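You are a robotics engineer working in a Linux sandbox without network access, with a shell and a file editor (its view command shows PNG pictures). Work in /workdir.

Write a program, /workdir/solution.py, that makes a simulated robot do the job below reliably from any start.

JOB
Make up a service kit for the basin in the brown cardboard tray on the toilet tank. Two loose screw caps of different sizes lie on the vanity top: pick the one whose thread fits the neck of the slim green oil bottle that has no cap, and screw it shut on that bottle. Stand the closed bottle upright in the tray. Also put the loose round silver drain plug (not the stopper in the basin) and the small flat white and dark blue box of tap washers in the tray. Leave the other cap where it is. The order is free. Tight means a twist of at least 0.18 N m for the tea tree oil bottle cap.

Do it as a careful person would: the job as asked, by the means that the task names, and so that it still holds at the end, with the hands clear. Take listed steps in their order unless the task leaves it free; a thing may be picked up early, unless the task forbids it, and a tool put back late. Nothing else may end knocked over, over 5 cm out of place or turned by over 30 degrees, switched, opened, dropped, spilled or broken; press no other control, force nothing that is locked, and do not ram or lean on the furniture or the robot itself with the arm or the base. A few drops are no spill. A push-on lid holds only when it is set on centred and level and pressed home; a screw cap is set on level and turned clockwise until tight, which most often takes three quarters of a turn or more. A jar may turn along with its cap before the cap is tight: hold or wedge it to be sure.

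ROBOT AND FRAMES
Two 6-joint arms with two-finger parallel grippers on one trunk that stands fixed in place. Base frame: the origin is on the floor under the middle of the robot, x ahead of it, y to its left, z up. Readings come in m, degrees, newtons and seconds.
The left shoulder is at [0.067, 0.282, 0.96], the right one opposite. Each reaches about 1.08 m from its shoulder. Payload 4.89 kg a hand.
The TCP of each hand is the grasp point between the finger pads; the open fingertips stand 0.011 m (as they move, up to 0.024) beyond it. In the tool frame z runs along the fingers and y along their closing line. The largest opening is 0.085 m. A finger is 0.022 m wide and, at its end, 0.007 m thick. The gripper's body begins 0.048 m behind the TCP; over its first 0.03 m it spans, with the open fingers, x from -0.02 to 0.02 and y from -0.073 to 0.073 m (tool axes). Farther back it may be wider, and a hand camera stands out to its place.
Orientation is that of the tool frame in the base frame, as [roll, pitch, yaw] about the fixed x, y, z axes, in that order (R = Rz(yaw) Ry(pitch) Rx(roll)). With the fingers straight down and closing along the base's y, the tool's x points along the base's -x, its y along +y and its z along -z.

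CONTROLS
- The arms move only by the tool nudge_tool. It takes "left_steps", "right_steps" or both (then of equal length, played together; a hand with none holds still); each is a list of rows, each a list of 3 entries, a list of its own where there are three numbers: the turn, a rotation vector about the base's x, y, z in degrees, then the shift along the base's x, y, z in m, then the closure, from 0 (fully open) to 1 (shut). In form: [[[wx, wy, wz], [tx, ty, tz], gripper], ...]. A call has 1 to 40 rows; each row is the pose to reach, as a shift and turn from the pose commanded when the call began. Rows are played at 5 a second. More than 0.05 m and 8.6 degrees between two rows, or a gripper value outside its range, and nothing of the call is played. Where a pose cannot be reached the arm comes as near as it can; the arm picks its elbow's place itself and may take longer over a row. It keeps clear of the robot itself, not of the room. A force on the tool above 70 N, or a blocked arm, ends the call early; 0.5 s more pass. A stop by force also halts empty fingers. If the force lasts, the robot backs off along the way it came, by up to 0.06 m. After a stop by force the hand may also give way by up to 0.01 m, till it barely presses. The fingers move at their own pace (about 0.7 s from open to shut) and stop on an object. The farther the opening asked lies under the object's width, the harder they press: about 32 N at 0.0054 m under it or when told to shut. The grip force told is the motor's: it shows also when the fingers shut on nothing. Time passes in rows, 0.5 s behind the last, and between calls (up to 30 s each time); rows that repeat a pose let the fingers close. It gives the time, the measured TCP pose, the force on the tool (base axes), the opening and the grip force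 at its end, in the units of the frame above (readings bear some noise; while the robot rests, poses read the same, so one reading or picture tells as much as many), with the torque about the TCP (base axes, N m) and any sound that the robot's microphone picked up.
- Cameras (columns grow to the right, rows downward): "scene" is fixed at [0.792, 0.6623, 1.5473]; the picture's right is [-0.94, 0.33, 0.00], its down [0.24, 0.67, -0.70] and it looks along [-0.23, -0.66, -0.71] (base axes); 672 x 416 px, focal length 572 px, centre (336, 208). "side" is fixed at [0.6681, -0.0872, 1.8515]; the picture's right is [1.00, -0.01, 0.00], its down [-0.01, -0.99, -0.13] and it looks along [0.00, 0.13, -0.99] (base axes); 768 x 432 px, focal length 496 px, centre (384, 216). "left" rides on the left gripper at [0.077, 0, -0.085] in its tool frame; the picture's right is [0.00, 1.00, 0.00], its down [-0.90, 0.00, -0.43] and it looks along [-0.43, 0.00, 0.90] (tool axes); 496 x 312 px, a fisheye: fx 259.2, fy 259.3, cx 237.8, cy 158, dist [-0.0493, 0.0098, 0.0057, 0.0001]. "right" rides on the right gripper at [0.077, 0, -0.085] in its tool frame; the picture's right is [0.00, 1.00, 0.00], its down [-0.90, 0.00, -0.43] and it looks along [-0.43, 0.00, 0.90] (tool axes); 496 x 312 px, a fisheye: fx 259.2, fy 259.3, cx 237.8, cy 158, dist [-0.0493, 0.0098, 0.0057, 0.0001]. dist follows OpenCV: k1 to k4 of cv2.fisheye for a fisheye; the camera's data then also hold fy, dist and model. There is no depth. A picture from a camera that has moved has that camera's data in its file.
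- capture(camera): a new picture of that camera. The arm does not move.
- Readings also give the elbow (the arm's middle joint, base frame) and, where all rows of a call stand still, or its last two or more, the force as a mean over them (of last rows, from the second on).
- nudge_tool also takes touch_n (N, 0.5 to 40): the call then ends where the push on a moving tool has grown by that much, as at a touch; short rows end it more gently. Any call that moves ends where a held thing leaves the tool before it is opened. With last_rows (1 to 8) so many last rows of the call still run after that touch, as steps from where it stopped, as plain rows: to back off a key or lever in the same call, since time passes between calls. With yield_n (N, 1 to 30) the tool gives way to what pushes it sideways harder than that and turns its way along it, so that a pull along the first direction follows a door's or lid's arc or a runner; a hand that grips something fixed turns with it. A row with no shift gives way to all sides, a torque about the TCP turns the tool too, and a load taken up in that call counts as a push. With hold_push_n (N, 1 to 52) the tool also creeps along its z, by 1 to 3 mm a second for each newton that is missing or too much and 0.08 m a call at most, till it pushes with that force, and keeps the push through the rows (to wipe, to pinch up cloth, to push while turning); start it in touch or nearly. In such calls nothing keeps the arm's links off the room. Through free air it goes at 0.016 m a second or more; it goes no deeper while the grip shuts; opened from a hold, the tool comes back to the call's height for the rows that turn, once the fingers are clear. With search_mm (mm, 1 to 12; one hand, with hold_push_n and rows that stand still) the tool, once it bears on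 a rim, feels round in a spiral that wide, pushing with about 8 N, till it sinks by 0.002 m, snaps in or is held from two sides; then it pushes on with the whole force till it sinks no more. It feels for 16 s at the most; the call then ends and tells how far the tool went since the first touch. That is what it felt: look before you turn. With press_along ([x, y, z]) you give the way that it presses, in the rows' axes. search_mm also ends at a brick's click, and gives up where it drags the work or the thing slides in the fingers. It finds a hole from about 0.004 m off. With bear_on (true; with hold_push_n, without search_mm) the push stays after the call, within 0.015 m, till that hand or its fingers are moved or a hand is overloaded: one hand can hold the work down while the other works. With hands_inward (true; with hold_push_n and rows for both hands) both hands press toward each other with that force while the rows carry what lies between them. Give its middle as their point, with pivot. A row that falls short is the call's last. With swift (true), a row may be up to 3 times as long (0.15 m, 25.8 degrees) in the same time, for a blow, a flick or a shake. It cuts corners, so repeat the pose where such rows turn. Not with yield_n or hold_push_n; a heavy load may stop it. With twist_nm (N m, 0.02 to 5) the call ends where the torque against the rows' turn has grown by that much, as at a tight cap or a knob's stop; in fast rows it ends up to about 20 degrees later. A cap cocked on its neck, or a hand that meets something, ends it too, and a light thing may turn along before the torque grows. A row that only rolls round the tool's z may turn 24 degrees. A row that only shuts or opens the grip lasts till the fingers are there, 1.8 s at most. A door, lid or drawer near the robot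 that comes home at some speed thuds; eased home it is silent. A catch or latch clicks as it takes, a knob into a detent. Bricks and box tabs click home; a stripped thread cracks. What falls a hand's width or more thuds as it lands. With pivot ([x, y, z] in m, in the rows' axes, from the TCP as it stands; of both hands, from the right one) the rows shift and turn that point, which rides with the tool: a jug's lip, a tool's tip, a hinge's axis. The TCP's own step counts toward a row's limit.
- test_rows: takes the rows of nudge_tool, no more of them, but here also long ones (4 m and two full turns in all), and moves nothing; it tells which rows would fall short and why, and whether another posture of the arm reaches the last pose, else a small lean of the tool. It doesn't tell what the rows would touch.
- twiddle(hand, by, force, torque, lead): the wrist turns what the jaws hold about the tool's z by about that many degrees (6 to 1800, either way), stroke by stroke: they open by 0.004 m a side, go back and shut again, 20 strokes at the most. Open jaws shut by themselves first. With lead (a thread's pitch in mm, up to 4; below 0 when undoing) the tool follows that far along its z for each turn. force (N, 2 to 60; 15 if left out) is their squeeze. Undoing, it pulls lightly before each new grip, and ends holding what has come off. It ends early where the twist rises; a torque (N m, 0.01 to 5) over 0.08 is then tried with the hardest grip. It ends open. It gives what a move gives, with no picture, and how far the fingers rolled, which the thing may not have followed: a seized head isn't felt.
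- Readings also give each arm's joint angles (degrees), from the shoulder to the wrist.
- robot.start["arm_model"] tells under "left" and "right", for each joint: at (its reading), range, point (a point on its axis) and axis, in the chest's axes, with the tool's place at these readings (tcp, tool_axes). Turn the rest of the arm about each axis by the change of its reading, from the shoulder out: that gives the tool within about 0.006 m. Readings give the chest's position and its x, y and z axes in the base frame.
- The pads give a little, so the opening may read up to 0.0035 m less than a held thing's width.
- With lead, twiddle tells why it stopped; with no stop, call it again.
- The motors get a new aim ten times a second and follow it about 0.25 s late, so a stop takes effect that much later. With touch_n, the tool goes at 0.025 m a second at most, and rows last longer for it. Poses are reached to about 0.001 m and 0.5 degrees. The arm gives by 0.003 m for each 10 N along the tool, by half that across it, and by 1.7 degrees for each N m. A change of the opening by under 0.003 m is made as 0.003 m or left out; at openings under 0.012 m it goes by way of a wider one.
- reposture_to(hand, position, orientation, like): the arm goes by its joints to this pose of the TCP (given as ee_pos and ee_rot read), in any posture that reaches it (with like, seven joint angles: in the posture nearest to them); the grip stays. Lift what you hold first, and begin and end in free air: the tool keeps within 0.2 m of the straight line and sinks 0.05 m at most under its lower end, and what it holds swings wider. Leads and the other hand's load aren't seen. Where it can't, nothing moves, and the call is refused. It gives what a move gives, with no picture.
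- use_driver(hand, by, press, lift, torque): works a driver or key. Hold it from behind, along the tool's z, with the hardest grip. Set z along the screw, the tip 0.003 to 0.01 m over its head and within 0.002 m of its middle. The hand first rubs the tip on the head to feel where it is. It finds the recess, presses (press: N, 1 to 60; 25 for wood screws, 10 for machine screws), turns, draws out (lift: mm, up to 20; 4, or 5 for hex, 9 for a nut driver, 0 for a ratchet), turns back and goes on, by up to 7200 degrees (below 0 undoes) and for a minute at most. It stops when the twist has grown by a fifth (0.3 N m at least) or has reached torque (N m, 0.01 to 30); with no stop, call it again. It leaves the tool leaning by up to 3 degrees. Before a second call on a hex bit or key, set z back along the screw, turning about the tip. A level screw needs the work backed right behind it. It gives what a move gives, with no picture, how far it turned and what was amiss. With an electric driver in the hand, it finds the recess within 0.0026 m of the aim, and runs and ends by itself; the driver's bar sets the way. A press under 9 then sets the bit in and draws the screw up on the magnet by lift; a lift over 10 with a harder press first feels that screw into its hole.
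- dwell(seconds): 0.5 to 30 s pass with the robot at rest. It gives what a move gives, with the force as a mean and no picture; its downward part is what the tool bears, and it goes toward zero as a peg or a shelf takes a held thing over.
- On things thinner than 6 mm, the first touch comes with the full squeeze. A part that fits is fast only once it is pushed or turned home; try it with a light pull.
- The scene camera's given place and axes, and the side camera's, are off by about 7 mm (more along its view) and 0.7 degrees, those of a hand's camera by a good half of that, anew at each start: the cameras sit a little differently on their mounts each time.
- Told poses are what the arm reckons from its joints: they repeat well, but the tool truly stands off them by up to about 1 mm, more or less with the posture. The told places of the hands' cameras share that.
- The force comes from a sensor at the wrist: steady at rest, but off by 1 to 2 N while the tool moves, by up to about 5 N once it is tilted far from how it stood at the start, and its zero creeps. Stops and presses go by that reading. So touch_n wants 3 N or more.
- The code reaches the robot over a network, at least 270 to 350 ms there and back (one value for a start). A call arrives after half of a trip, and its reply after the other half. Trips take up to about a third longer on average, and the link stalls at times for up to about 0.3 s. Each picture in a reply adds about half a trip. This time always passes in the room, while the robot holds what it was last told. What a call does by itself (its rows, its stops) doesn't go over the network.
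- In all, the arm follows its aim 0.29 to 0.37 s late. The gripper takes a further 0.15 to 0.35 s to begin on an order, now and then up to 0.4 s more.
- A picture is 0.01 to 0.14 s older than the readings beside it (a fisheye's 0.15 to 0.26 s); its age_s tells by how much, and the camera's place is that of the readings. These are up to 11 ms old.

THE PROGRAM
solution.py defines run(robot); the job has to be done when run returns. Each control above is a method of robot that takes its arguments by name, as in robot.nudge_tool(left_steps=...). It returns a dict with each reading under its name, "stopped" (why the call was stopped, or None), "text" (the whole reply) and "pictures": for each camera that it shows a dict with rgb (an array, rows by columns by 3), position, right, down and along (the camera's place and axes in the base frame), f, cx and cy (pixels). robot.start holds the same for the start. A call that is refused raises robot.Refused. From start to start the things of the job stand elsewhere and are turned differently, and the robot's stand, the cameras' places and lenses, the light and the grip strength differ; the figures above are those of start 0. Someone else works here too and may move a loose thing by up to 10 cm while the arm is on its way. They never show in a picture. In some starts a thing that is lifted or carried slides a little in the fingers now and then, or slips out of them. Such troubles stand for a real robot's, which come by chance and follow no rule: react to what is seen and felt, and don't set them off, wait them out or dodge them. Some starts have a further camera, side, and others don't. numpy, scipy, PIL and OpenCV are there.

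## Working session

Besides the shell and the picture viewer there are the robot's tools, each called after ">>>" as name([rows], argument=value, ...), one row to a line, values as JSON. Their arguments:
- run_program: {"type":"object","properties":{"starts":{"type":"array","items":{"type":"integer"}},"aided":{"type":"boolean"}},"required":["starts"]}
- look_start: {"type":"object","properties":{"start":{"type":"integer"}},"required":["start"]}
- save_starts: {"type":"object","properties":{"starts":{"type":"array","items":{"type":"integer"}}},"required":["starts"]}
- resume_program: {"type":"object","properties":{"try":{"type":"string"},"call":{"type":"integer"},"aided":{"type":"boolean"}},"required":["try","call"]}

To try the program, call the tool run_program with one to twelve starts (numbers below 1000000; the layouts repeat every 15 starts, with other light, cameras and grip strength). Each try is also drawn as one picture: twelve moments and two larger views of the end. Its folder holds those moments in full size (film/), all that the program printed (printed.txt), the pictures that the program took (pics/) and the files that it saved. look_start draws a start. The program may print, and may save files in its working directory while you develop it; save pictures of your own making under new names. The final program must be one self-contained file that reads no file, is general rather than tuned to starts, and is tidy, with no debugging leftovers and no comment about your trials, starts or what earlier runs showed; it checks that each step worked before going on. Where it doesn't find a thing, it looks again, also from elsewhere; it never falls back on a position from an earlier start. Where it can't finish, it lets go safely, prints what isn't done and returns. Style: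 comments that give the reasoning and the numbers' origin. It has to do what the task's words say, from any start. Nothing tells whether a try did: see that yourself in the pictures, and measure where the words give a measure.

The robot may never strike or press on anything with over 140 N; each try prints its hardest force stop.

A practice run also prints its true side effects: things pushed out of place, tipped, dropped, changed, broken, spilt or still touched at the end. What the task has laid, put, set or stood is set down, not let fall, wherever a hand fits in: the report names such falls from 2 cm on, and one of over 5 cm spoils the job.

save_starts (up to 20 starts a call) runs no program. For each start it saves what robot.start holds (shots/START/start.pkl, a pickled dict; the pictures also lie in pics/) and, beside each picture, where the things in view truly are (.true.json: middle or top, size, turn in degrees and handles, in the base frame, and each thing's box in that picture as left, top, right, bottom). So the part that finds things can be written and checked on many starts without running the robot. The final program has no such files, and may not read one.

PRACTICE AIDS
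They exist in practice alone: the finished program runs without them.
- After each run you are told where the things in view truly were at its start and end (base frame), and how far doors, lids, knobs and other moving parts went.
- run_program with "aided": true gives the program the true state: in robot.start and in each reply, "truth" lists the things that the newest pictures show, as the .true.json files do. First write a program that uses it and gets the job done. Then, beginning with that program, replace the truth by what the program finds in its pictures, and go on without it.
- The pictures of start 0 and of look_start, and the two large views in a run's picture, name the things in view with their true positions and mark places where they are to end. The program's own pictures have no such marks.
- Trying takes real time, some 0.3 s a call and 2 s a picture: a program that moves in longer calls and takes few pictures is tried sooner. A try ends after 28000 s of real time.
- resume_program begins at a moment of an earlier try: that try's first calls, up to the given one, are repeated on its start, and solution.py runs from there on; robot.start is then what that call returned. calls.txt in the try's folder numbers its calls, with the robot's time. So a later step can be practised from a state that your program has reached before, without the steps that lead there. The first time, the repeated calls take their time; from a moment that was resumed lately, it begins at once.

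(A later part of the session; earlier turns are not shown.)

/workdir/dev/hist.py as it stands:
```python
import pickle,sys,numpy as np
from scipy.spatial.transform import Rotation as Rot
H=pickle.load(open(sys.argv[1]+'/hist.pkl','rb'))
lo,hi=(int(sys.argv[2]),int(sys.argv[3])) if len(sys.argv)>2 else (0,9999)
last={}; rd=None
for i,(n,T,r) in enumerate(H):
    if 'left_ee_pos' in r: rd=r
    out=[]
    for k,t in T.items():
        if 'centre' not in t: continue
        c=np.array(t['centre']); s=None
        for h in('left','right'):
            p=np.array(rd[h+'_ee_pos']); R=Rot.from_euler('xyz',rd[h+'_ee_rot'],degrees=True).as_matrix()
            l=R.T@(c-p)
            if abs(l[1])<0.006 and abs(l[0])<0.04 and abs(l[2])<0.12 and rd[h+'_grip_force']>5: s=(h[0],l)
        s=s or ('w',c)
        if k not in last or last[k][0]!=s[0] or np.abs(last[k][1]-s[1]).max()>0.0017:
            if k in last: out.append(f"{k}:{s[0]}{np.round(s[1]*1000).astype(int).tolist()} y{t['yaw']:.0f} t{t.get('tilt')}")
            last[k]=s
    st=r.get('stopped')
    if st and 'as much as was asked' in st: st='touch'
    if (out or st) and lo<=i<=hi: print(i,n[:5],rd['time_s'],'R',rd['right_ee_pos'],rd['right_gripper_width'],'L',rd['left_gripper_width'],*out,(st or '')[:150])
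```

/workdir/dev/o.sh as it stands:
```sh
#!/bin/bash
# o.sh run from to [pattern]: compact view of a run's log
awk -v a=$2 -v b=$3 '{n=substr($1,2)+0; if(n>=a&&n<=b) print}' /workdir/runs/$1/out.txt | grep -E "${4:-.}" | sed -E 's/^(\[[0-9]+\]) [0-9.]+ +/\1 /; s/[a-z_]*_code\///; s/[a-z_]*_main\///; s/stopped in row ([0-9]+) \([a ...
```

>>> run_program(starts=[120,121,122,123,124,125,126,127,128,129,130,131], aided=true)

```text
start 120: the program ran to its end; ended at 295 s after 162 calls; force stops 0; side effects: none; picture: runs/029_start120/film.png
truly, at the start (base frame, m): tea tree oil bottle middle [0.508, 0.18, 0.794], turned -90.0 degrees; plug middle [0.647, 0.173, 0.793], turned 110.0 degrees; bulb tray top [0.875, -0.2, 0.723], turned -90.0 degrees; tap washer box middle [0.765, 0.18, 0.792], turned -90.0 degrees; argan oil bottle cap middle [0.866, 0.092, 0.941], turned -90.0 degrees; soap dispenser pump middle [0.919, 0.358, 0.925], slid to -0.0 (shut 0.0, open 0.014); basin cold tap middle [0.882, 0.472, 0.847], turned to 0.0 degrees (shut 0.0, open 80.0); aloe gel bottle cap middle [0.902, 0.081, 0.967], turned -90.0 degrees; pop-up drain rod middle [0.908, 0.54, 0.864], slid to -0.0 (shut 0.0, open 0.03); body mist can cap middle [0.926, 0.255, 1.011], turned -110.0 degrees; argan oil bottle middle [0.866, 0.092, 0.872], turned -90.0 degrees; basin hot tap middle [0.882, 0.608, 0.847], turned to 0.0 degrees (shut 0.0, open 80.0); aloe gel bottle middle [0.902, 0.081, 0.88], turned -90.0 degrees; face wash tube middle [0.863, 0.242, 0.869], turned -98.0 degrees; micellar water bottle cap middle [0.935, 0.106, 0.975], turned -90.0 degrees; body mist can cap middle [0.928, 0.212, 1.006], turned -110.0 degrees
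truly, at the end (base frame, m): tea tree oil bottle middle [0.857, -0.204, 0.796], turned 174.0 degrees; plug middle [0.877, -0.285, 0.737], turned 72.0 degrees; bulb tray top [0.875, -0.2, 0.723], turned -90.0 degrees; tap washer box middle [0.878, -0.12, 0.736], turned -90.0 degrees; mouthwash bottle cap middle [0.46, 0.24, 0.79], turned -90.0 degrees; tea tree oil bottle cap middle [0.857, -0.204, 0.864], turned -118.0 degrees; eye wash bottle cap middle [0.605, 0.836, 0.961], turned -90.0 degrees; lotion bottle cap middle [0.543, 0.854, 0.965], turned 125.0 degrees; toothbrush middle [0.465, 0.837, 0.874], turned -166.0 degrees; hair oil bottle cap middle [0.588, 0.869, 0.963], turned -90.0 degrees; eye wash bottle middle [0.605, 0.836, 0.875], turned -90.0 degrees; right tip-out tray middle [0.457, 0.339, 0.649], turned to -0.0 degrees (shut 0.0, open 42.0); lotion bottle middle [0.543, 0.854, 0.877], turned 125.0 degrees; basin cold tap middle [0.882, 0.472, 0.847], turned to 0.0 degrees (shut 0.0, open 80.0); basin stopper middle [0.675, 0.54, 0.66], slid to 0.0 (shut 0.0, open 0.01); deodorant stick cap middle [0.493, 0.892, 0.939], turned -40.0 degrees
truly, parts that move: soap dispenser pump slides from 0 (shut) to 14 (open) mm: -0 at the start, -0 to -0 on the way, -0 at the end; basin cold tap turns from 0 (shut) to 80 (open) degrees: 0 at the start, 0 to 0 on the way, 0 at the end; pop-up drain rod slides from 0 (shut) to 30 (open) mm: -0 at the start, -0 to -0 on the way, -0 at the end; basin hot tap turns from 0 (shut) to 80 (open) degrees: 0 at the start, 0 to 0 on the way, 0 at the end; right tip-out tray turns from 0 (shut) to 42 (open) degrees: -0 at the start, -0 to -0 on the way, -0 at the end; flush lever turns from 0 (shut) to 35 (open) degrees: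 -0 at the start, -0 to -0 on the way, -0 at the end; basin stopper slides from 0 (shut) to 10 (open) mm: 0 at the start, 0 to 0 on the way, 0 at the end; face wash tube flip lid turns from 0 (shut) to 150 (open) degrees: -0 at the start, -0 to -0 on the way, -0 at the end
[23] Setback: the plug is not where it should be.
[162] The plug is in the tray.
[162] The closed bottle is in the tray.
[162] The box is in the tray.

start 121: the program ran to its end; ended at 324 s after 175 calls; force stops 0; side effects: none; picture: runs/029_start121/film.png
truly, at the start (base frame, m): tea tree oil bottle middle [0.508, 0.18, 0.794], turned -90.0 degrees; plug middle [0.66, 0.242, 0.793], turned 125.0 degrees; bulb tray top [0.875, -0.2, 0.723], turned -90.0 degrees; tap washer box middle [0.765, 0.18, 0.792], turned -90.0 degrees; soap dispenser pump middle [0.919, 0.358, 0.925], slid to -0.0 (shut 0.0, open 0.014); basin cold tap middle [0.882, 0.472, 0.847], turned to 0.0 degrees (shut 0.0, open 80.0); body mist can cap middle [0.926, 0.255, 1.011], turned -110.0 degrees; body mist can button middle [0.926, 0.255, 1.011], slid to -0.0 (shut 0.0, open 0.003); pop-up drain rod middle [0.908, 0.54, 0.864], slid to -0.0 (shut 0.0, open 0.03); face wash tube middle [0.863, 0.242, 0.869], turned -98.0 degrees; tea tree oil bottle cap middle [0.48, 0.15, 0.79], turned -90.0 degrees; nail remover bottle cap middle [0.856, 0.181, 0.906], turned -90.0 degrees; body mist can cap middle [0.928, 0.212, 1.006], turned -110.0 degrees; body mist can button middle [0.928, 0.212, 1.009], slid to -0.0 (shut 0.0, open 0.003); serum bottle cap middle [0.887, 0.178, 0.947], turned -90.0 degrees; body mist can middle [0.926, 0.255, 0.893], turned -110.0 degrees
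truly, at the end (base frame, m): tea tree oil bottle middle [0.855, -0.207, 0.796], turned 123.0 degrees; plug middle [0.874, -0.286, 0.737], turned 81.0 degrees; bulb tray top [0.875, -0.2, 0.723], turned -90.0 degrees; tap washer box middle [0.873, -0.12, 0.736], turned -90.0 degrees; mouthwash bottle cap middle [0.46, 0.24, 0.79], turned -90.0 degrees; tea tree oil bottle cap middle [0.855, -0.207, 0.864], turned -119.0 degrees; right tip-out tray middle [0.457, 0.339, 0.649], turned to -0.0 degrees (shut 0.0, open 42.0); basin cold tap middle [0.882, 0.472, 0.847], turned to 0.0 degrees (shut 0.0, open 80.0); basin stopper middle [0.675, 0.54, 0.66], slid to 0.0 (shut 0.0, open 0.01)
truly, parts that move: soap dispenser pump slides from 0 (shut) to 14 (open) mm: -0 at the start, -0 to -0 on the way, -0 at the end; basin cold tap turns from 0 (shut) to 80 (open) degrees: 0 at the start, 0 to 0 on the way, 0 at the end; body mist can button slides from 0 (shut) to 3 (open) mm: -0 at the start, -0 to -0 on the way, -0 at the end; pop-up drain rod slides from 0 (shut) to 30 (open) mm: -0 at the start, -0 to -0 on the way, -0 at the end; right tip-out tray turns from 0 (shut) to 42 (open) degrees: -0 at the start, -0 to -0 on the way, -0 at the end; flush lever turns from 0 (shut) to 35 (open) degrees: -0 at the start, -0 to -0 on the way, -0 at the end; basin stopper slides from 0 (shut) to 10 (open) mm: 0 at the start, 0 to 0 on the way, 0 at the end; face wash tube flip lid turns from 0 (shut) to 150 (open) degrees: -0 at the start, -0 to -0 on the way, -0 at the end
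[73] Setback: the bottle slipped out.
[175] The plug is in the tray.
[175] The closed bottle is in the tray.
[175] The box is in the tray.

start 122: the program ran to its end; ended at 334 s after 182 calls; force stops 0; side effects: none; picture: runs/029_start122/film.png
truly, at the start (base frame, m): tea tree oil bottle middle [0.458, 0.13, 0.794], turned -90.0 degrees; plug middle [0.596, 0.092, 0.793], turned -34.0 degrees; bulb tray top [0.825, -0.25, 0.723], turned -90.0 degrees; tap washer box middle [0.715, 0.13, 0.792], turned -90.0 degrees; nail remover bottle cap middle [0.806, 0.131, 0.906], turned -90.0 degrees; mouthwash bottle cap middle [0.41, 0.19, 0.79], turned -90.0 degrees; serum bottle cap middle [0.837, 0.128, 0.947], turned -90.0 degrees; tea tree oil bottle cap middle [0.43, 0.1, 0.79], turned -90.0 degrees; face wash tube middle [0.813, 0.192, 0.869], turned -98.0 degrees; soap dispenser pump middle [0.869, 0.308, 0.925], slid to -0.0 (shut 0.0, open 0.014); argan oil bottle cap middle [0.816, 0.042, 0.941], turned -90.0 degrees; hair oil bottle cap middle [0.883, 0.11, 0.999], turned -105.0 degrees; nail remover bottle middle [0.806, 0.131, 0.847], turned -90.0 degrees; aloe gel bottle cap middle [0.852, 0.031, 0.967], turned -90.0 degrees; body mist can middle [0.876, 0.205, 0.893], turned -110.0 degrees; serum bottle middle [0.837, 0.128, 0.87], turned -90.0 degrees
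truly, at the end (base frame, m): tea tree oil bottle middle [0.807, -0.259, 0.796], turned 87.0 degrees; plug middle [0.826, -0.339, 0.737], turned -70.0 degrees; bulb tray top [0.825, -0.25, 0.723], turned -90.0 degrees; tap washer box middle [0.825, -0.173, 0.736], turned -90.0 degrees; eye wash bottle cap middle [0.555, 0.786, 0.961], turned -90.0 degrees; lotion bottle cap middle [0.493, 0.804, 0.965], turned 125.0 degrees; tea tree oil bottle cap middle [0.807, -0.259, 0.864], turned -119.0 degrees; hair oil bottle cap middle [0.538, 0.819, 0.963], turned -90.0 degrees; eye wash bottle middle [0.555, 0.786, 0.875], turned -90.0 degrees; toothbrush middle [0.415, 0.787, 0.874], turned -166.0 degrees; lotion bottle middle [0.493, 0.804, 0.877], turned 125.0 degrees; deodorant stick cap middle [0.443, 0.842, 0.939], turned -40.0 degrees; mouthwash bottle cap middle [0.41, 0.19, 0.79], turned -90.0 degrees; basin cold tap middle [0.832, 0.422, 0.847], turned to 0.0 degrees (shut 0.0, open 80.0); hair oil bottle middle [0.538, 0.819, 0.881], turned -90.0 degrees; mouthwash bottle middle [0.625, 0.795, 0.873], turned -70.0 degrees
truly, parts that move: soap dispenser pump slides from 0 (shut) to 14 (open) mm: -0 at the start, -0 to -0 on the way, -0 at the end; right tip-out tray turns from 0 (shut) to 42 (open) degrees: -0 at the start, -0 to -0 on the way, -0 at the end; flush lever turns from 0 (shut) to 35 (open) degrees: -0 at the start, -0 to -0 on the way, -0 at the end; face wash tube flip lid turns from 0 (shut) to 150 (open) degrees: -0 at the start, -0 to -0 on the way, -0 at the end; basin cold tap turns from 0 (shut) to 80 (open) degrees: 0 at the start, 0 to 0 on the way, 0 at the end
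[100] Setback: the cap has slid in the fingers.
[182] The plug is in the tray.
[182] The closed bottle is in the tray.
[182] The box is in the tray.

start 123: the program ran to its end; ended at 267 s after 161 calls; force stops 0; side effects: none; picture: runs/029_start123/film.png
truly, at the start (base frame, m): tea tree oil bottle middle [0.508, 0.18, 0.794], turned -90.0 degrees; plug middle [0.652, 0.206, 0.793], turned -93.0 degrees; bulb tray top [0.875, -0.2, 0.723], turned -90.0 degrees; tap washer box middle [0.758, 0.139, 0.792], turned -120.0 degrees; soap dispenser pump middle [0.919, 0.358, 0.925], slid to -0.0 (shut 0.0, open 0.014); basin cold tap middle [0.882, 0.472, 0.847], turned to 0.0 degrees (shut 0.0, open 80.0); body mist can cap middle [0.926, 0.255, 1.011], turned -110.0 degrees; body mist can button middle [0.926, 0.255, 1.011], slid to -0.0 (shut 0.0, open 0.003); pop-up drain rod middle [0.908, 0.54, 0.864], slid to -0.0 (shut 0.0, open 0.03); face wash tube middle [0.863, 0.242, 0.869], turned -98.0 degrees; nail remover bottle cap middle [0.856, 0.181, 0.906], turned -90.0 degrees; soap dispenser middle [0.922, 0.348, 0.841], turned -160.0 degrees; body mist can cap middle [0.928, 0.212, 1.006], turned -110.0 degrees; body mist can button middle [0.928, 0.212, 1.009], slid to -0.0 (shut 0.0, open 0.003); basin hot tap middle [0.882, 0.608, 0.847], turned to 0.0 degrees (shut 0.0, open 80.0); serum bottle cap middle [0.887, 0.178, 0.947], turned -90.0 degrees
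truly, at the end (base frame, m): tea tree oil bottle middle [0.857, -0.207, 0.796], turned -169.0 degrees; plug middle [0.876, -0.287, 0.737], turned -139.0 degrees; bulb tray top [0.875, -0.2, 0.723], turned -90.0 degrees; tap washer box middle [0.875, -0.122, 0.736], turned -90.0 degrees; mouthwash bottle cap middle [0.46, 0.24, 0.79], turned -90.0 degrees; tea tree oil bottle cap middle [0.857, -0.207, 0.864], turned -121.0 degrees; right tip-out tray middle [0.457, 0.339, 0.649], turned to -0.0 degrees (shut 0.0, open 42.0); basin cold tap middle [0.882, 0.472, 0.847], turned to 0.0 degrees (shut 0.0, open 80.0); basin stopper middle [0.675, 0.54, 0.66], slid to 0.0 (shut 0.0, open 0.01)
truly, parts that move: soap dispenser pump slides from 0 (shut) to 14 (open) mm: -0 at the start, -0 to -0 on the way, -0 at the end; basin cold tap turns from 0 (shut) to 80 (open) degrees: 0 at the start, 0 to 0 on the way, 0 at the end; body mist can button slides from 0 (shut) to 3 (open) mm: -0 at the start, -0 to -0 on the way, -0 at the end; pop-up drain rod slides from 0 (shut) to 30 (open) mm: -0 at the start, -0 to -0 on the way, -0 at the end; basin hot tap turns from 0 (shut) to 80 (open) degrees: 0 at the start, 0 to 0 on the way, 0 at the end; flush lever turns from 0 (shut) to 35 (open) degrees: -0 at the start, -0 to -0 on the way, -0 at the end; right tip-out tray turns from 0 (shut) to 42 (open) degrees: -0 at the start, -0 to -0 on the way, -0 at the end; basin stopper slides from 0 (shut) to 10 (open) mm: 0 at the start, 0 to 0 on the way, 0 at the end
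[161] The plug is in the tray.
[161] The closed bottle is in the tray.
[161] The box is in the tray.

start 124: the program ran to its end; ended at 270 s after 150 calls; force stops 0; side effects: none; picture: runs/029_start124/film.png
truly, at the start (base frame, m): tea tree oil bottle middle [0.508, 0.13, 0.794], turned -90.0 degrees; plug middle [0.636, 0.107, 0.793], turned -164.0 degrees; bulb tray top [0.875, -0.25, 0.723], turned -90.0 degrees; tap washer box middle [0.765, 0.13, 0.792], turned -90.0 degrees; mouthwash bottle cap middle [0.46, 0.19, 0.79], turned -90.0 degrees; tea tree oil bottle cap middle [0.48, 0.1, 0.79], turned -90.0 degrees; right tip-out tray middle [0.457, 0.289, 0.649], turned to -0.0 degrees (shut 0.0, open 42.0); nail remover bottle cap middle [0.856, 0.131, 0.906], turned -90.0 degrees; face wash tube middle [0.863, 0.192, 0.869], turned -98.0 degrees; nail remover bottle middle [0.856, 0.131, 0.847], turned -90.0 degrees; soap dispenser pump middle [0.919, 0.308, 0.925], slid to -0.0 (shut 0.0, open 0.014); serum bottle cap middle [0.887, 0.128, 0.947], turned -90.0 degrees; basin cold tap middle [0.882, 0.422, 0.847], turned to 0.0 degrees (shut 0.0, open 80.0); body mist can button middle [0.926, 0.205, 1.011], slid to -0.0 (shut 0.0, open 0.003); body mist can cap middle [0.926, 0.205, 1.011], turned -110.0 degrees; bulb tray middle [0.875, -0.25, 0.737], turned -90.0 degrees
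truly, at the end (base frame, m): tea tree oil bottle middle [0.858, -0.262, 0.796], turned 64.0 degrees; plug middle [0.877, -0.341, 0.737], turned 164.0 degrees; bulb tray top [0.875, -0.25, 0.723], turned -90.0 degrees; tap washer box middle [0.879, -0.173, 0.736], turned -90.0 degrees; toothbrush middle [0.465, 0.787, 0.874], turned -166.0 degrees; mouthwash bottle cap middle [0.46, 0.19, 0.79], turned -90.0 degrees; lotion bottle middle [0.543, 0.804, 0.877], turned 125.0 degrees; deodorant stick cap middle [0.493, 0.842, 0.939], turned -40.0 degrees; tea tree oil bottle cap middle [0.858, -0.262, 0.864], turned -120.0 degrees; cream tube middle [0.643, 0.787, 0.878], turned -80.0 degrees; deodorant stick cap middle [0.529, 0.866, 0.945], turned -28.0 degrees; mouthwash bottle middle [0.675, 0.795, 0.873], turned -70.0 degrees; body spray cap middle [0.728, 0.816, 1.0], turned -94.0 degrees; deodorant stick middle [0.493, 0.842, 0.868], turned -40.0 degrees; basin stopper middle [0.675, 0.49, 0.66], slid to 0.0 (shut 0.0, open 0.01); basin cold tap middle [0.882, 0.422, 0.847], turned to 0.0 degrees (shut 0.0, open 80.0)
truly, parts that move: right tip-out tray turns from 0 (shut) to 42 (open) degrees: -0 at the start, -0 to -0 on the way, -0 at the end; soap dispenser pump slides from 0 (shut) to 14 (open) mm: -0 at the start, -0 to -0 on the way, -0 at the end; basin cold tap turns from 0 (shut) to 80 (open) degrees: 0 at the start, 0 to 0 on the way, 0 at the end; body mist can button slides from 0 (shut) to 3 (open) mm: -0 at the start, -0 to -0 on the way, -0 at the end; flush lever turns from 0 (shut) to 35 (open) degrees: -0 at the start, -0 to -0 on the way, -0 at the end; face wash tube flip lid turns from 0 (shut) to 150 (open) degrees: -0 at the start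, -0 to -0 on the way, -0 at the end; basin stopper slides from 0 (shut) to 10 (open) mm: 0 at the start, 0 to 0 on the way, 0 at the end
[150] The plug is in the tray.
[150] The closed bottle is in the tray.
[150] The box is in the tray.

start 125: the program ran to its end; ended at 268 s after 147 calls; force stops 0; side effects: none; picture: runs/029_start125/film.png
truly, at the start (base frame, m): tea tree oil bottle middle [0.508, 0.18, 0.794], turned -90.0 degrees; plug middle [0.655, 0.236, 0.793], turned 111.0 degrees; bulb tray top [0.875, -0.2, 0.723], turned -90.0 degrees; tap washer box middle [0.765, 0.18, 0.792], turned -90.0 degrees; mouthwash bottle cap middle [0.46, 0.24, 0.79], turned -90.0 degrees; tea tree oil bottle cap middle [0.48, 0.15, 0.79], turned -90.0 degrees; face wash tube middle [0.863, 0.242, 0.869], turned -98.0 degrees; soap dispenser pump middle [0.919, 0.358, 0.925], slid to -0.0 (shut 0.0, open 0.014); nail remover bottle cap middle [0.856, 0.181, 0.906], turned -90.0 degrees; basin cold tap middle [0.882, 0.472, 0.847], turned to 0.0 degrees (shut 0.0, open 80.0); serum bottle cap middle [0.887, 0.178, 0.947], turned -90.0 degrees; body mist can cap middle [0.926, 0.255, 1.011], turned -110.0 degrees; nail remover bottle middle [0.856, 0.181, 0.847], turned -90.0 degrees; body mist can middle [0.926, 0.255, 0.893], turned -110.0 degrees; soap dispenser middle [0.922, 0.348, 0.841], turned -160.0 degrees; body mist can cap middle [0.928, 0.212, 1.006], turned -110.0 degrees
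truly, at the end (base frame, m): tea tree oil bottle middle [0.856, -0.205, 0.796], turned -167.0 degrees; plug middle [0.875, -0.286, 0.737], turned 72.0 degrees; bulb tray top [0.875, -0.2, 0.723], turned -90.0 degrees; tap washer box middle [0.875, -0.121, 0.736], turned -90.0 degrees; mouthwash bottle cap middle [0.46, 0.24, 0.79], turned -90.0 degrees; tea tree oil bottle cap middle [0.856, -0.205, 0.864], turned -120.0 degrees; right tip-out tray middle [0.457, 0.339, 0.649], turned to -0.0 degrees (shut 0.0, open 42.0); basin cold tap middle [0.882, 0.472, 0.847], turned to 0.0 degrees (shut 0.0, open 80.0); basin stopper middle [0.675, 0.54, 0.66], slid to 0.0 (shut 0.0, open 0.01)
truly, parts that move: soap dispenser pump slides from 0 (shut) to 14 (open) mm: -0 at the start, -0 to -0 on the way, -0 at the end; basin cold tap turns from 0 (shut) to 80 (open) degrees: 0 at the start, 0 to 0 on the way, 0 at the end; right tip-out tray turns from 0 (shut) to 42 (open) degrees: -0 at the start, -0 to -0 on the way, -0 at the end; basin stopper slides from 0 (shut) to 10 (open) mm: 0 at the start, 0 to 0 on the way, 0 at the end; flush lever turns from 0 (shut) to 35 (open) degrees: -0 at the start, -0 to -0 on the way, -0 at the end; face wash tube flip lid turns from 0 (shut) to 150 (open) degrees: -0 at the start, -0 to -0 on the way, -0 at the end
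[147] The plug is in the tray.
[147] The closed bottle is in the tray.
[147] The box is in the tray.

start 126: the program ran to its end; ended at 279 s after 157 calls; force stops 0; side effects: none; picture: runs/029_start126/film.png
truly, at the start (base frame, m): tea tree oil bottle middle [0.508, 0.18, 0.794], turned -90.0 degrees; plug middle [0.652, 0.215, 0.793], turned 174.0 degrees; bulb tray top [0.875, -0.2, 0.723], turned -90.0 degrees; tap washer box middle [0.747, 0.201, 0.792], turned -97.0 degrees; mouthwash bottle cap middle [0.46, 0.24, 0.79], turned -90.0 degrees; tea tree oil bottle cap middle [0.48, 0.15, 0.79], turned -90.0 degrees; nail remover bottle cap middle [0.856, 0.181, 0.906], turned -90.0 degrees; face wash tube middle [0.863, 0.242, 0.869], turned -98.0 degrees; serum bottle cap middle [0.887, 0.178, 0.947], turned -90.0 degrees; nail remover bottle middle [0.856, 0.181, 0.847], turned -90.0 degrees; body mist can button middle [0.926, 0.255, 1.011], slid to -0.0 (shut 0.0, open 0.003); body mist can cap middle [0.926, 0.255, 1.011], turned -110.0 degrees; soap dispenser pump middle [0.919, 0.358, 0.925], slid to -0.0 (shut 0.0, open 0.014); body mist can button middle [0.928, 0.212, 1.009], slid to -0.0 (shut 0.0, open 0.003); body mist can cap middle [0.928, 0.212, 1.006], turned -110.0 degrees; serum bottle middle [0.887, 0.178, 0.87], turned -90.0 degrees
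truly, at the end (base frame, m): tea tree oil bottle middle [0.858, -0.207, 0.796], turned 164.0 degrees; plug middle [0.877, -0.287, 0.737], turned 136.0 degrees; bulb tray top [0.875, -0.2, 0.723], turned -90.0 degrees; tap washer box middle [0.879, -0.12, 0.736], turned -90.0 degrees; mouthwash bottle cap middle [0.46, 0.24, 0.79], turned -90.0 degrees; tea tree oil bottle cap middle [0.858, -0.207, 0.864], turned -121.0 degrees; right tip-out tray middle [0.457, 0.339, 0.649], turned to -0.0 degrees (shut 0.0, open 42.0); basin cold tap middle [0.882, 0.472, 0.847], turned to 0.0 degrees (shut 0.0, open 80.0); basin stopper middle [0.675, 0.54, 0.66], slid to 0.0 (shut 0.0, open 0.01)
truly, parts that move: body mist can button slides from 0 (shut) to 3 (open) mm: -0 at the start, -0 to -0 on the way, -0 at the end; soap dispenser pump slides from 0 (shut) to 14 (open) mm: -0 at the start, -0 to -0 on the way, -0 at the end; right tip-out tray turns from 0 (shut) to 42 (open) degrees: -0 at the start, -0 to -0 on the way, -0 at the end; basin cold tap turns from 0 (shut) to 80 (open) degrees: 0 at the start, 0 to 0 on the way, 0 at the end; basin stopper slides from 0 (shut) to 10 (open) mm: 0 at the start, 0 to 0 on the way, 0 at the end; flush lever turns from 0 (shut) to 35 (open) degrees: -0 at the start, -0 to -0 on the way, -0 at the end; face wash tube flip lid turns from 0 (shut) to 150 (open) degrees: -0 at the start, -0 to -0 on the way, -0 at the end
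[157] The plug is in the tray.
[157] The closed bottle is in the tray.
[157] The box is in the tray.

start 127: the program ran to its end; ended at 258 s after 151 calls; force stops 0; side effects: none; picture: runs/029_start127/film.png
truly, at the start (base frame, m): tea tree oil bottle middle [0.508, 0.18, 0.794], turned -90.0 degrees; plug middle [0.577, 0.253, 0.793], turned -75.0 degrees; bulb tray top [0.875, -0.2, 0.723], turned -90.0 degrees; tap washer box middle [0.765, 0.18, 0.792], turned -90.0 degrees; basin cold tap middle [0.882, 0.472, 0.847], turned to 0.0 degrees (shut 0.0, open 80.0); soap dispenser pump middle [0.919, 0.358, 0.925], slid to -0.0 (shut 0.0, open 0.014); pop-up drain rod middle [0.908, 0.54, 0.864], slid to -0.0 (shut 0.0, open 0.03); basin hot tap middle [0.882, 0.608, 0.847], turned to 0.0 degrees (shut 0.0, open 80.0); mouthwash bottle cap middle [0.46, 0.24, 0.79], turned -90.0 degrees; face wash tube middle [0.863, 0.242, 0.869], turned -98.0 degrees; body mist can cap middle [0.926, 0.255, 1.011], turned -110.0 degrees; body mist can button middle [0.926, 0.255, 1.011], slid to -0.0 (shut 0.0, open 0.003); soap dispenser middle [0.922, 0.348, 0.841], turned -160.0 degrees; basin stopper middle [0.675, 0.54, 0.66], slid to 0.0 (shut 0.0, open 0.01); nail remover bottle cap middle [0.856, 0.181, 0.906], turned -90.0 degrees; tea tree oil bottle cap middle [0.48, 0.15, 0.79], turned -90.0 degrees
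truly, at the end (base frame, m): tea tree oil bottle middle [0.858, -0.207, 0.796], turned -170.0 degrees; plug middle [0.878, -0.287, 0.737], turned -119.0 degrees; bulb tray top [0.875, -0.2, 0.723], turned -90.0 degrees; tap washer box middle [0.877, -0.12, 0.736], turned -89.0 degrees; mouthwash bottle cap middle [0.46, 0.24, 0.79], turned -90.0 degrees; tea tree oil bottle cap middle [0.858, -0.207, 0.864], turned -122.0 degrees; eye wash bottle cap middle [0.605, 0.836, 0.961], turned -90.0 degrees; lotion bottle cap middle [0.543, 0.854, 0.965], turned 125.0 degrees; toothbrush middle [0.465, 0.837, 0.874], turned -166.0 degrees; hair oil bottle cap middle [0.588, 0.869, 0.963], turned -90.0 degrees; right tip-out tray middle [0.457, 0.339, 0.649], turned to -0.0 degrees (shut 0.0, open 42.0); eye wash bottle middle [0.605, 0.836, 0.875], turned -90.0 degrees; lotion bottle middle [0.543, 0.854, 0.877], turned 125.0 degrees; basin cold tap middle [0.882, 0.472, 0.847], turned to 0.0 degrees (shut 0.0, open 80.0); basin stopper middle [0.675, 0.54, 0.66], slid to 0.0 (shut 0.0, open 0.01); deodorant stick cap middle [0.493, 0.892, 0.939], turned -40.0 degrees
truly, parts that move: basin cold tap turns from 0 (shut) to 80 (open) degrees: 0 at the start, 0 to 0 on the way, 0 at the end; soap dispenser pump slides from 0 (shut) to 14 (open) mm: -0 at the start, -0 to -0 on the way, -0 at the end; pop-up drain rod slides from 0 (shut) to 30 (open) mm: -0 at the start, -0 to -0 on the way, -0 at the end; basin hot tap turns from 0 (shut) to 80 (open) degrees: 0 at the start, 0 to 0 on the way, 0 at the end; body mist can button slides from 0 (shut) to 3 (open) mm: -0 at the start, -0 to -0 on the way, -0 at the end; basin stopper slides from 0 (shut) to 10 (open) mm: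 0 at the start, 0 to 0 on the way, 0 at the end; right tip-out tray turns from 0 (shut) to 42 (open) degrees: -0 at the start, -0 to -0 on the way, -0 at the end; flush lever turns from 0 (shut) to 35 (open) degrees: -0 at the start, -0 to -0 on the way, -0 at the end
[151] The plug is in the tray.
[151] The closed bottle is in the tray.
[151] The box is in the tray.

start 128: the program ran to its end; ended at 295 s after 171 calls; force stops 0; side effects: none; picture: runs/029_start128/film.png
truly, at the start (base frame, m): tea tree oil bottle middle [0.458, 0.18, 0.794], turned -90.0 degrees; plug middle [0.509, 0.26, 0.793], turned -84.0 degrees; bulb tray top [0.825, -0.2, 0.723], turned -90.0 degrees; tap washer box middle [0.627, 0.156, 0.792], turned -108.0 degrees; nail remover bottle cap middle [0.806, 0.181, 0.906], turned -90.0 degrees; body mist can cap middle [0.876, 0.255, 1.011], turned -110.0 degrees; body mist can button middle [0.876, 0.255, 1.011], slid to -0.0 (shut 0.0, open 0.003); serum bottle cap middle [0.837, 0.178, 0.947], turned -90.0 degrees; body mist can cap middle [0.878, 0.212, 1.006], turned -110.0 degrees; body mist can button middle [0.878, 0.212, 1.009], slid to -0.0 (shut 0.0, open 0.003); face wash tube middle [0.813, 0.242, 0.869], turned -98.0 degrees; soap dispenser pump middle [0.869, 0.358, 0.925], slid to -0.0 (shut 0.0, open 0.014); mouthwash bottle cap middle [0.41, 0.24, 0.79], turned -90.0 degrees; argan oil bottle cap middle [0.816, 0.092, 0.941], turned -90.0 degrees; hair oil bottle cap middle [0.883, 0.16, 0.999], turned -105.0 degrees; nail remover bottle middle [0.806, 0.181, 0.847], turned -90.0 degrees
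truly, at the end (base frame, m): tea tree oil bottle middle [0.807, -0.208, 0.796], turned 168.0 degrees; plug middle [0.826, -0.287, 0.737], turned -131.0 degrees; bulb tray top [0.825, -0.2, 0.723], turned -90.0 degrees; tap washer box middle [0.828, -0.12, 0.736], turned -90.0 degrees; tea tree oil bottle cap middle [0.807, -0.208, 0.864], turned -122.0 degrees; mouthwash bottle cap middle [0.41, 0.24, 0.79], turned -90.0 degrees; basin cold tap middle [0.832, 0.472, 0.847], turned to 0.0 degrees (shut 0.0, open 80.0); soap dispenser pump middle [0.869, 0.358, 0.925], slid to -0.0 (shut 0.0, open 0.014); pop-up drain rod middle [0.858, 0.54, 0.864], slid to -0.0 (shut 0.0, open 0.03); basin hot tap middle [0.832, 0.608, 0.847], turned to 0.0 degrees (shut 0.0, open 80.0); basin stopper middle [0.625, 0.54, 0.66], slid to 0.0 (shut 0.0, open 0.01); argan oil bottle cap middle [0.816, 0.092, 0.941], turned -90.0 degrees; right tip-out tray middle [0.407, 0.339, 0.649], turned to -0.0 degrees (shut 0.0, open 42.0); face wash tube middle [0.813, 0.242, 0.869], turned -98.0 degrees; body mist can cap middle [0.876, 0.255, 1.011], turned -110.0 degrees; body mist can button middle [0.876, 0.255, 1.011], slid to -0.0 (shut 0.0, open 0.003)
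truly, parts that move: body mist can button slides from 0 (shut) to 3 (open) mm: -0 at the start, -0 to -0 on the way, -0 at the end; soap dispenser pump slides from 0 (shut) to 14 (open) mm: -0 at the start, -0 to -0 on the way, -0 at the end; basin cold tap turns from 0 (shut) to 80 (open) degrees: 0 at the start, 0 to 0 on the way, 0 at the end; pop-up drain rod slides from 0 (shut) to 30 (open) mm: -0 at the start, -0 to -0 on the way, -0 at the end; basin hot tap turns from 0 (shut) to 80 (open) degrees: 0 at the start, 0 to 0 on the way, 0 at the end; basin stopper slides from 0 (shut) to 10 (open) mm: 0 at the start, 0 to 0 on the way, 0 at the end; flush lever turns from 0 (shut) to 35 (open) degrees: -0 at the start, -0 to -0 on the way, -0 at the end; face wash tube flip lid turns from 0 (shut) to 150 (open) degrees: -0 at the start, -0 to -0 on the way, -0 at the end
[47] Setback: the box has moved.
[171] The plug is in the tray.
[171] The closed bottle is in the tray.
[171] The box is in the tray.

start 129: the program ran to its end; ended at 272 s after 164 calls; force stops 0; side effects: none; picture: runs/029_start129/film.png
truly, at the start (base frame, m): tea tree oil bottle middle [0.508, 0.18, 0.794], turned -90.0 degrees; plug middle [0.659, 0.161, 0.793], turned 158.0 degrees; bulb tray top [0.875, -0.2, 0.723], turned -90.0 degrees; tap washer box middle [0.765, 0.18, 0.792], turned -90.0 degrees; mouthwash bottle cap middle [0.46, 0.24, 0.79], turned -90.0 degrees; tea tree oil bottle cap middle [0.48, 0.15, 0.79], turned -90.0 degrees; basin cold tap middle [0.882, 0.472, 0.847], turned to 0.0 degrees (shut 0.0, open 80.0); soap dispenser pump middle [0.919, 0.358, 0.925], slid to -0.0 (shut 0.0, open 0.014); face wash tube middle [0.863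, 0.242, 0.869], turned -98.0 degrees; nail remover bottle cap middle [0.856, 0.181, 0.906], turned -90.0 degrees; right tip-out tray middle [0.457, 0.339, 0.649], turned to -0.0 degrees (shut 0.0, open 42.0); basin stopper middle [0.675, 0.54, 0.66], slid to 0.0 (shut 0.0, open 0.01); body mist can button middle [0.926, 0.255, 1.011], slid to -0.0 (shut 0.0, open 0.003); body mist can cap middle [0.926, 0.255, 1.011], turned -110.0 degrees; serum bottle cap middle [0.887, 0.178, 0.947], turned -90.0 degrees; pop-up drain rod middle [0.908, 0.54, 0.864], slid to -0.0 (shut 0.0, open 0.03)
truly, at the end (base frame, m): tea tree oil bottle middle [0.855, -0.208, 0.796], turned -172.0 degrees; plug middle [0.874, -0.288, 0.737], turned 122.0 degrees; bulb tray top [0.875, -0.2, 0.723], turned -90.0 degrees; tap washer box middle [0.876, -0.123, 0.736], turned -90.0 degrees; mouthwash bottle cap middle [0.46, 0.24, 0.79], turned -90.0 degrees; tea tree oil bottle cap middle [0.855, -0.208, 0.864], turned -122.0 degrees; right tip-out tray middle [0.457, 0.339, 0.649], turned to -0.0 degrees (shut 0.0, open 42.0); basin cold tap middle [0.882, 0.472, 0.847], turned to 0.0 degrees (shut 0.0, open 80.0); basin stopper middle [0.675, 0.54, 0.66], slid to 0.0 (shut 0.0, open 0.01)
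truly, parts that move: basin cold tap turns from 0 (shut) to 80 (open) degrees: 0 at the start, 0 to 0 on the way, 0 at the end; soap dispenser pump slides from 0 (shut) to 14 (open) mm: -0 at the start, -0 to -0 on the way, -0 at the end; right tip-out tray turns from 0 (shut) to 42 (open) degrees: -0 at the start, -0 to -0 on the way, -0 at the end; basin stopper slides from 0 (shut) to 10 (open) mm: 0 at the start, 0 to 0 on the way, 0 at the end; body mist can button slides from 0 (shut) to 3 (open) mm: -0 at the start, -0 to -0 on the way, -0 at the end; pop-up drain rod slides from 0 (shut) to 30 (open) mm: -0 at the start, -0 to -0 on the way, -0 at the end; flush lever turns from 0 (shut) to 35 (open) degrees: -0 at the start, -0 to -0 on the way, -0 at the end; face wash tube flip lid turns from 0 (shut) to 150 (open) degrees: -0 at the start, -0 to -0 on the way, -0 at the end
[164] The plug is in the tray.
[164] The closed bottle is in the tray.
[164] The box is in the tray.

start 130: the program ran to its end; ended at 270 s after 153 calls; force stops 0; side effects: none; picture: runs/029_start130/film.png
truly, at the start (base frame, m): tea tree oil bottle middle [0.508, 0.23, 0.794], turned -90.0 degrees; plug middle [0.661, 0.257, 0.793], turned -156.0 degrees; bulb tray top [0.875, -0.15, 0.723], turned -90.0 degrees; tap washer box middle [0.765, 0.23, 0.792], turned -90.0 degrees; mouthwash bottle cap middle [0.46, 0.29, 0.79], turned -90.0 degrees; tea tree oil bottle cap middle [0.48, 0.2, 0.79], turned -90.0 degrees; nail remover bottle cap middle [0.856, 0.231, 0.906], turned -90.0 degrees; face wash tube middle [0.863, 0.292, 0.869], turned -98.0 degrees; serum bottle cap middle [0.887, 0.228, 0.947], turned -90.0 degrees; nail remover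 bottle middle [0.856, 0.231, 0.847], turned -90.0 degrees; soap dispenser pump middle [0.919, 0.408, 0.925], slid to -0.0 (shut 0.0, open 0.014); body mist can button middle [0.926, 0.305, 1.011], slid to -0.0 (shut 0.0, open 0.003); body mist can cap middle [0.926, 0.305, 1.011], turned -110.0 degrees; body mist can button middle [0.928, 0.262, 1.009], slid to -0.0 (shut 0.0, open 0.003); body mist can cap middle [0.928, 0.262, 1.006], turned -110.0 degrees; serum bottle middle [0.887, 0.228, 0.87], turned -90.0 degrees
truly, at the end (base frame, m): tea tree oil bottle middle [0.856, -0.157, 0.796], turned -177.0 degrees; plug middle [0.877, -0.237, 0.737], turned 179.0 degrees; bulb tray top [0.875, -0.15, 0.723], turned -90.0 degrees; tap washer box middle [0.876, -0.071, 0.736], turned -90.0 degrees; mouthwash bottle cap middle [0.46, 0.29, 0.79], turned -90.0 degrees; tea tree oil bottle cap middle [0.856, -0.157, 0.864], turned -120.0 degrees; right tip-out tray middle [0.457, 0.389, 0.649], turned to -0.0 degrees (shut 0.0, open 42.0); basin cold tap middle [0.882, 0.522, 0.847], turned to 0.0 degrees (shut 0.0, open 80.0); eye wash bottle cap middle [0.605, 0.886, 0.961], turned -90.0 degrees; soap dispenser pump middle [0.919, 0.408, 0.925], slid to -0.0 (shut 0.0, open 0.014); lotion bottle cap middle [0.543, 0.904, 0.965], turned 125.0 degrees; basin stopper middle [0.675, 0.59, 0.66], slid to 0.0 (shut 0.0, open 0.01); face wash tube middle [0.863, 0.292, 0.869], turned -98.0 degrees
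truly, parts that move: soap dispenser pump slides from 0 (shut) to 14 (open) mm: -0 at the start, -0 to -0 on the way, -0 at the end; body mist can button slides from 0 (shut) to 3 (open) mm: -0 at the start, -0 to -0 on the way, -0 at the end; right tip-out tray turns from 0 (shut) to 42 (open) degrees: -0 at the start, -0 to -0 on the way, -0 at the end; flush lever turns from 0 (shut) to 35 (open) degrees: -0 at the start, -0 to -0 on the way, -0 at the end; basin cold tap turns from 0 (shut) to 80 (open) degrees: 0 at the start, 0 to 0 on the way, 0 at the end; basin stopper slides from 0 (shut) to 10 (open) mm: 0 at the start, 0 to 0 on the way, 0 at the end; face wash tube flip lid turns from 0 (shut) to 150 (open) degrees: -0 at the start, -0 to -0 on the way, -0 at the end
[153] The plug is in the tray.
[153] The closed bottle is in the tray.
[153] The box is in the tray.

start 131: the program ran to its end; ended at 283 s after 161 calls; force stops 0; side effects: none; picture: runs/029_start131/film.png
truly, at the start (base frame, m): tea tree oil bottle middle [0.508, 0.13, 0.794], turned -90.0 degrees; plug middle [0.633, 0.111, 0.793], turned 78.0 degrees; bulb tray top [0.875, -0.25, 0.723], turned -90.0 degrees; tap washer box middle [0.765, 0.13, 0.792], turned -90.0 degrees; soap dispenser pump middle [0.919, 0.308, 0.925], slid to -0.0 (shut 0.0, open 0.014); basin cold tap middle [0.882, 0.422, 0.847], turned to 0.0 degrees (shut 0.0, open 80.0); body mist can cap middle [0.926, 0.205, 1.011], turned -110.0 degrees; body mist can button middle [0.926, 0.205, 1.011], slid to -0.0 (shut 0.0, open 0.003); pop-up drain rod middle [0.908, 0.49, 0.864], slid to -0.0 (shut 0.0, open 0.03); basin hot tap middle [0.882, 0.558, 0.847], turned to 0.0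 degrees (shut 0.0, open 80.0); body mist can cap middle [0.928, 0.162, 1.006], turned -110.0 degrees; argan oil bottle cap middle [0.866, 0.042, 0.941], turned -90.0 degrees; body mist can button middle [0.928, 0.162, 1.009], slid to -0.0 (shut 0.0, open 0.003); face wash tube middle [0.863, 0.192, 0.869], turned -98.0 degrees; soap dispenser middle [0.922, 0.298, 0.841], turned -160.0 degrees; nail remover bottle cap middle [0.856, 0.131, 0.906], turned -90.0 degrees
truly, at the end (base frame, m): tea tree oil bottle middle [0.857, -0.255, 0.796], turned -166.0 degrees; plug middle [0.877, -0.334, 0.737], turned 40.0 degrees; bulb tray top [0.875, -0.25, 0.723], turned -90.0 degrees; tap washer box middle [0.877, -0.168, 0.736], turned -90.0 degrees; mouthwash bottle cap middle [0.46, 0.19, 0.79], turned -90.0 degrees; tea tree oil bottle cap middle [0.857, -0.255, 0.864], turned -117.0 degrees; basin stopper middle [0.675, 0.49, 0.66], slid to 0.0 (shut 0.0, open 0.01); argan oil bottle cap middle [0.866, 0.042, 0.941], turned -90.0 degrees; basin cold tap middle [0.882, 0.422, 0.847], turned to 0.0 degrees (shut 0.0, open 80.0); basin hot tap middle [0.882, 0.558, 0.847], turned to 0.0 degrees (shut 0.0, open 80.0); right tip-out tray middle [0.457, 0.289, 0.649], turned to -0.0 degrees (shut 0.0, open 42.0); pop-up drain rod middle [0.908, 0.49, 0.864], slid to -0.0 (shut 0.0, open 0.03)
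truly, parts that move: soap dispenser pump slides from 0 (shut) to 14 (open) mm: -0 at the start, -0 to -0 on the way, -0 at the end; basin cold tap turns from 0 (shut) to 80 (open) degrees: 0 at the start, 0 to 0 on the way, 0 at the end; body mist can button slides from 0 (shut) to 3 (open) mm: -0 at the start, -0 to -0 on the way, -0 at the end; pop-up drain rod slides from 0 (shut) to 30 (open) mm: -0 at the start, -0 to -0 on the way, -0 at the end; basin hot tap turns from 0 (shut) to 80 (open) degrees: 0 at the start, 0 to 0 on the way, 0 at the end; flush lever turns from 0 (shut) to 35 (open) degrees: -0 at the start, -0 to -0 on the way, -0 at the end; face wash tube flip lid turns from 0 (shut) to 150 (open) degrees: -0 at the start, -0 to -0 on the way, -0 at the end; basin stopper slides from 0 (shut) to 10 (open) mm: 0 at the start, 0 to 0 on the way, 0 at the end
[161] The plug is in the tray.
[161] The closed bottle is in the tray.
[161] The box is in the tray.
```

```bash
cd /workdir; for r in runs/029*; do echo -n "${r#runs/029_} "; grep twist\  $r/out.txt | grep -v "twist_nm" | awk '{printf "%s ", $4}'; grep -E "screw_cap/roll_to n[0-9]{2}" $r/out.txt | grep -oE "in row [0-9]+" | tr '\n' ' '; grep -E "held cap" $r/out.txt | awk '{printf "%s ", $5}'; grep -c search_mm $r/out.txt; done; W=150 dev/o.sh 029_start122 96 106 "held|PRINT|STOP|spot"; W=150 dev/o.sh 029_start120 17 26 "spot plug|PRINT|pic";  W=150 dev/o.sh 029_start128 42 48 "spot box|refine|PRINT|pic"; python dev/hist.py runs/029_start120 15 30 | cut -c1-140;  python dev/hist.py runs/029_start128 40 50 | cut -c1-140
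```

```text
start120 0.000 -0.177 0.187 0.210 0.220 0.240 0.267 in row 35 q0.84 0
start121 0.033 -0.153 0.200 0.217 0.247 0.280 0.310 in row 35 q1.00 1
start122 0.013 -0.183 0.187 0.250 0.273 in row 35 q0.25 q1.00 1
start123 -0.003 -0.173 0.177 0.207 0.233 0.250 0.297 in row 35 q1.00 1
start124 -0.003 -0.157 0.193 0.220 0.260 in row 35 q1.00 1
start125 -0.010 -0.190 0.193 0.240 0.267 in row 35 q1.00 1
start126 0.007 -0.177 0.193 0.207 0.247 0.260 0.287 in row 35 q1.00 0
start127 0.000 -0.153 0.187 0.227 0.230 0.263 in row 35 q1.00 0
start128 0.003 -0.143 0.160 0.180 0.213 0.250 0.247 0.293 in row 35 q0.63 0
start129 -0.007 -0.137 0.167 0.200 0.220 0.223 0.267 in row 35 q1.00 1
start130 0.000 -0.197 0.180 0.223 0.237 0.280 in row 35 q1.00 1
start131 0.020 -0.193 0.197 0.220 0.250 0.273 0.257 0.287 in row 35 q0.63 1
[100] held cap q0.25 mid[-0.1,0.0,11.2] was[0.0,0.0,18.0] swing-0.0 true mid[-0.5,0.4,-26.7] tilt4
[100] PRINT Setback: the cap has slid in the fingers.
[19] pic#5 right find
[19] spot plug: plug [0.6483,0.1746,0.78] -0 q[0.74,1.0] err[1.3,1.6]
[23] pic#6 right take/aim/see_again
[23] spot plug: None
[23] PRINT Setback: the plug is not where it should be.
[43] pic#11 right take/aim/see_again
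[43] spot box: box [0.6283,0.1595,0.78] -19 q[0.89,1.0] err[1.3,3.5]
[46] pic#12 right take
[46] refine box d[-1.5,-4.6] yaw-18.9 q[0.97,0.83] err[-0.2,-1.2]
[47] PRINT Setback: the box has moved.
22 nudge 38.2 R [0.6484, 0.1751, 0.8629] 0.04 L 0.0853 plug:w[649, 173, 794] y110 t0 
23 captu 38.2 R [0.6484, 0.1751, 0.8629] 0.04 L 0.0853 plug:w[689, 165, 793] y104 t0 
```

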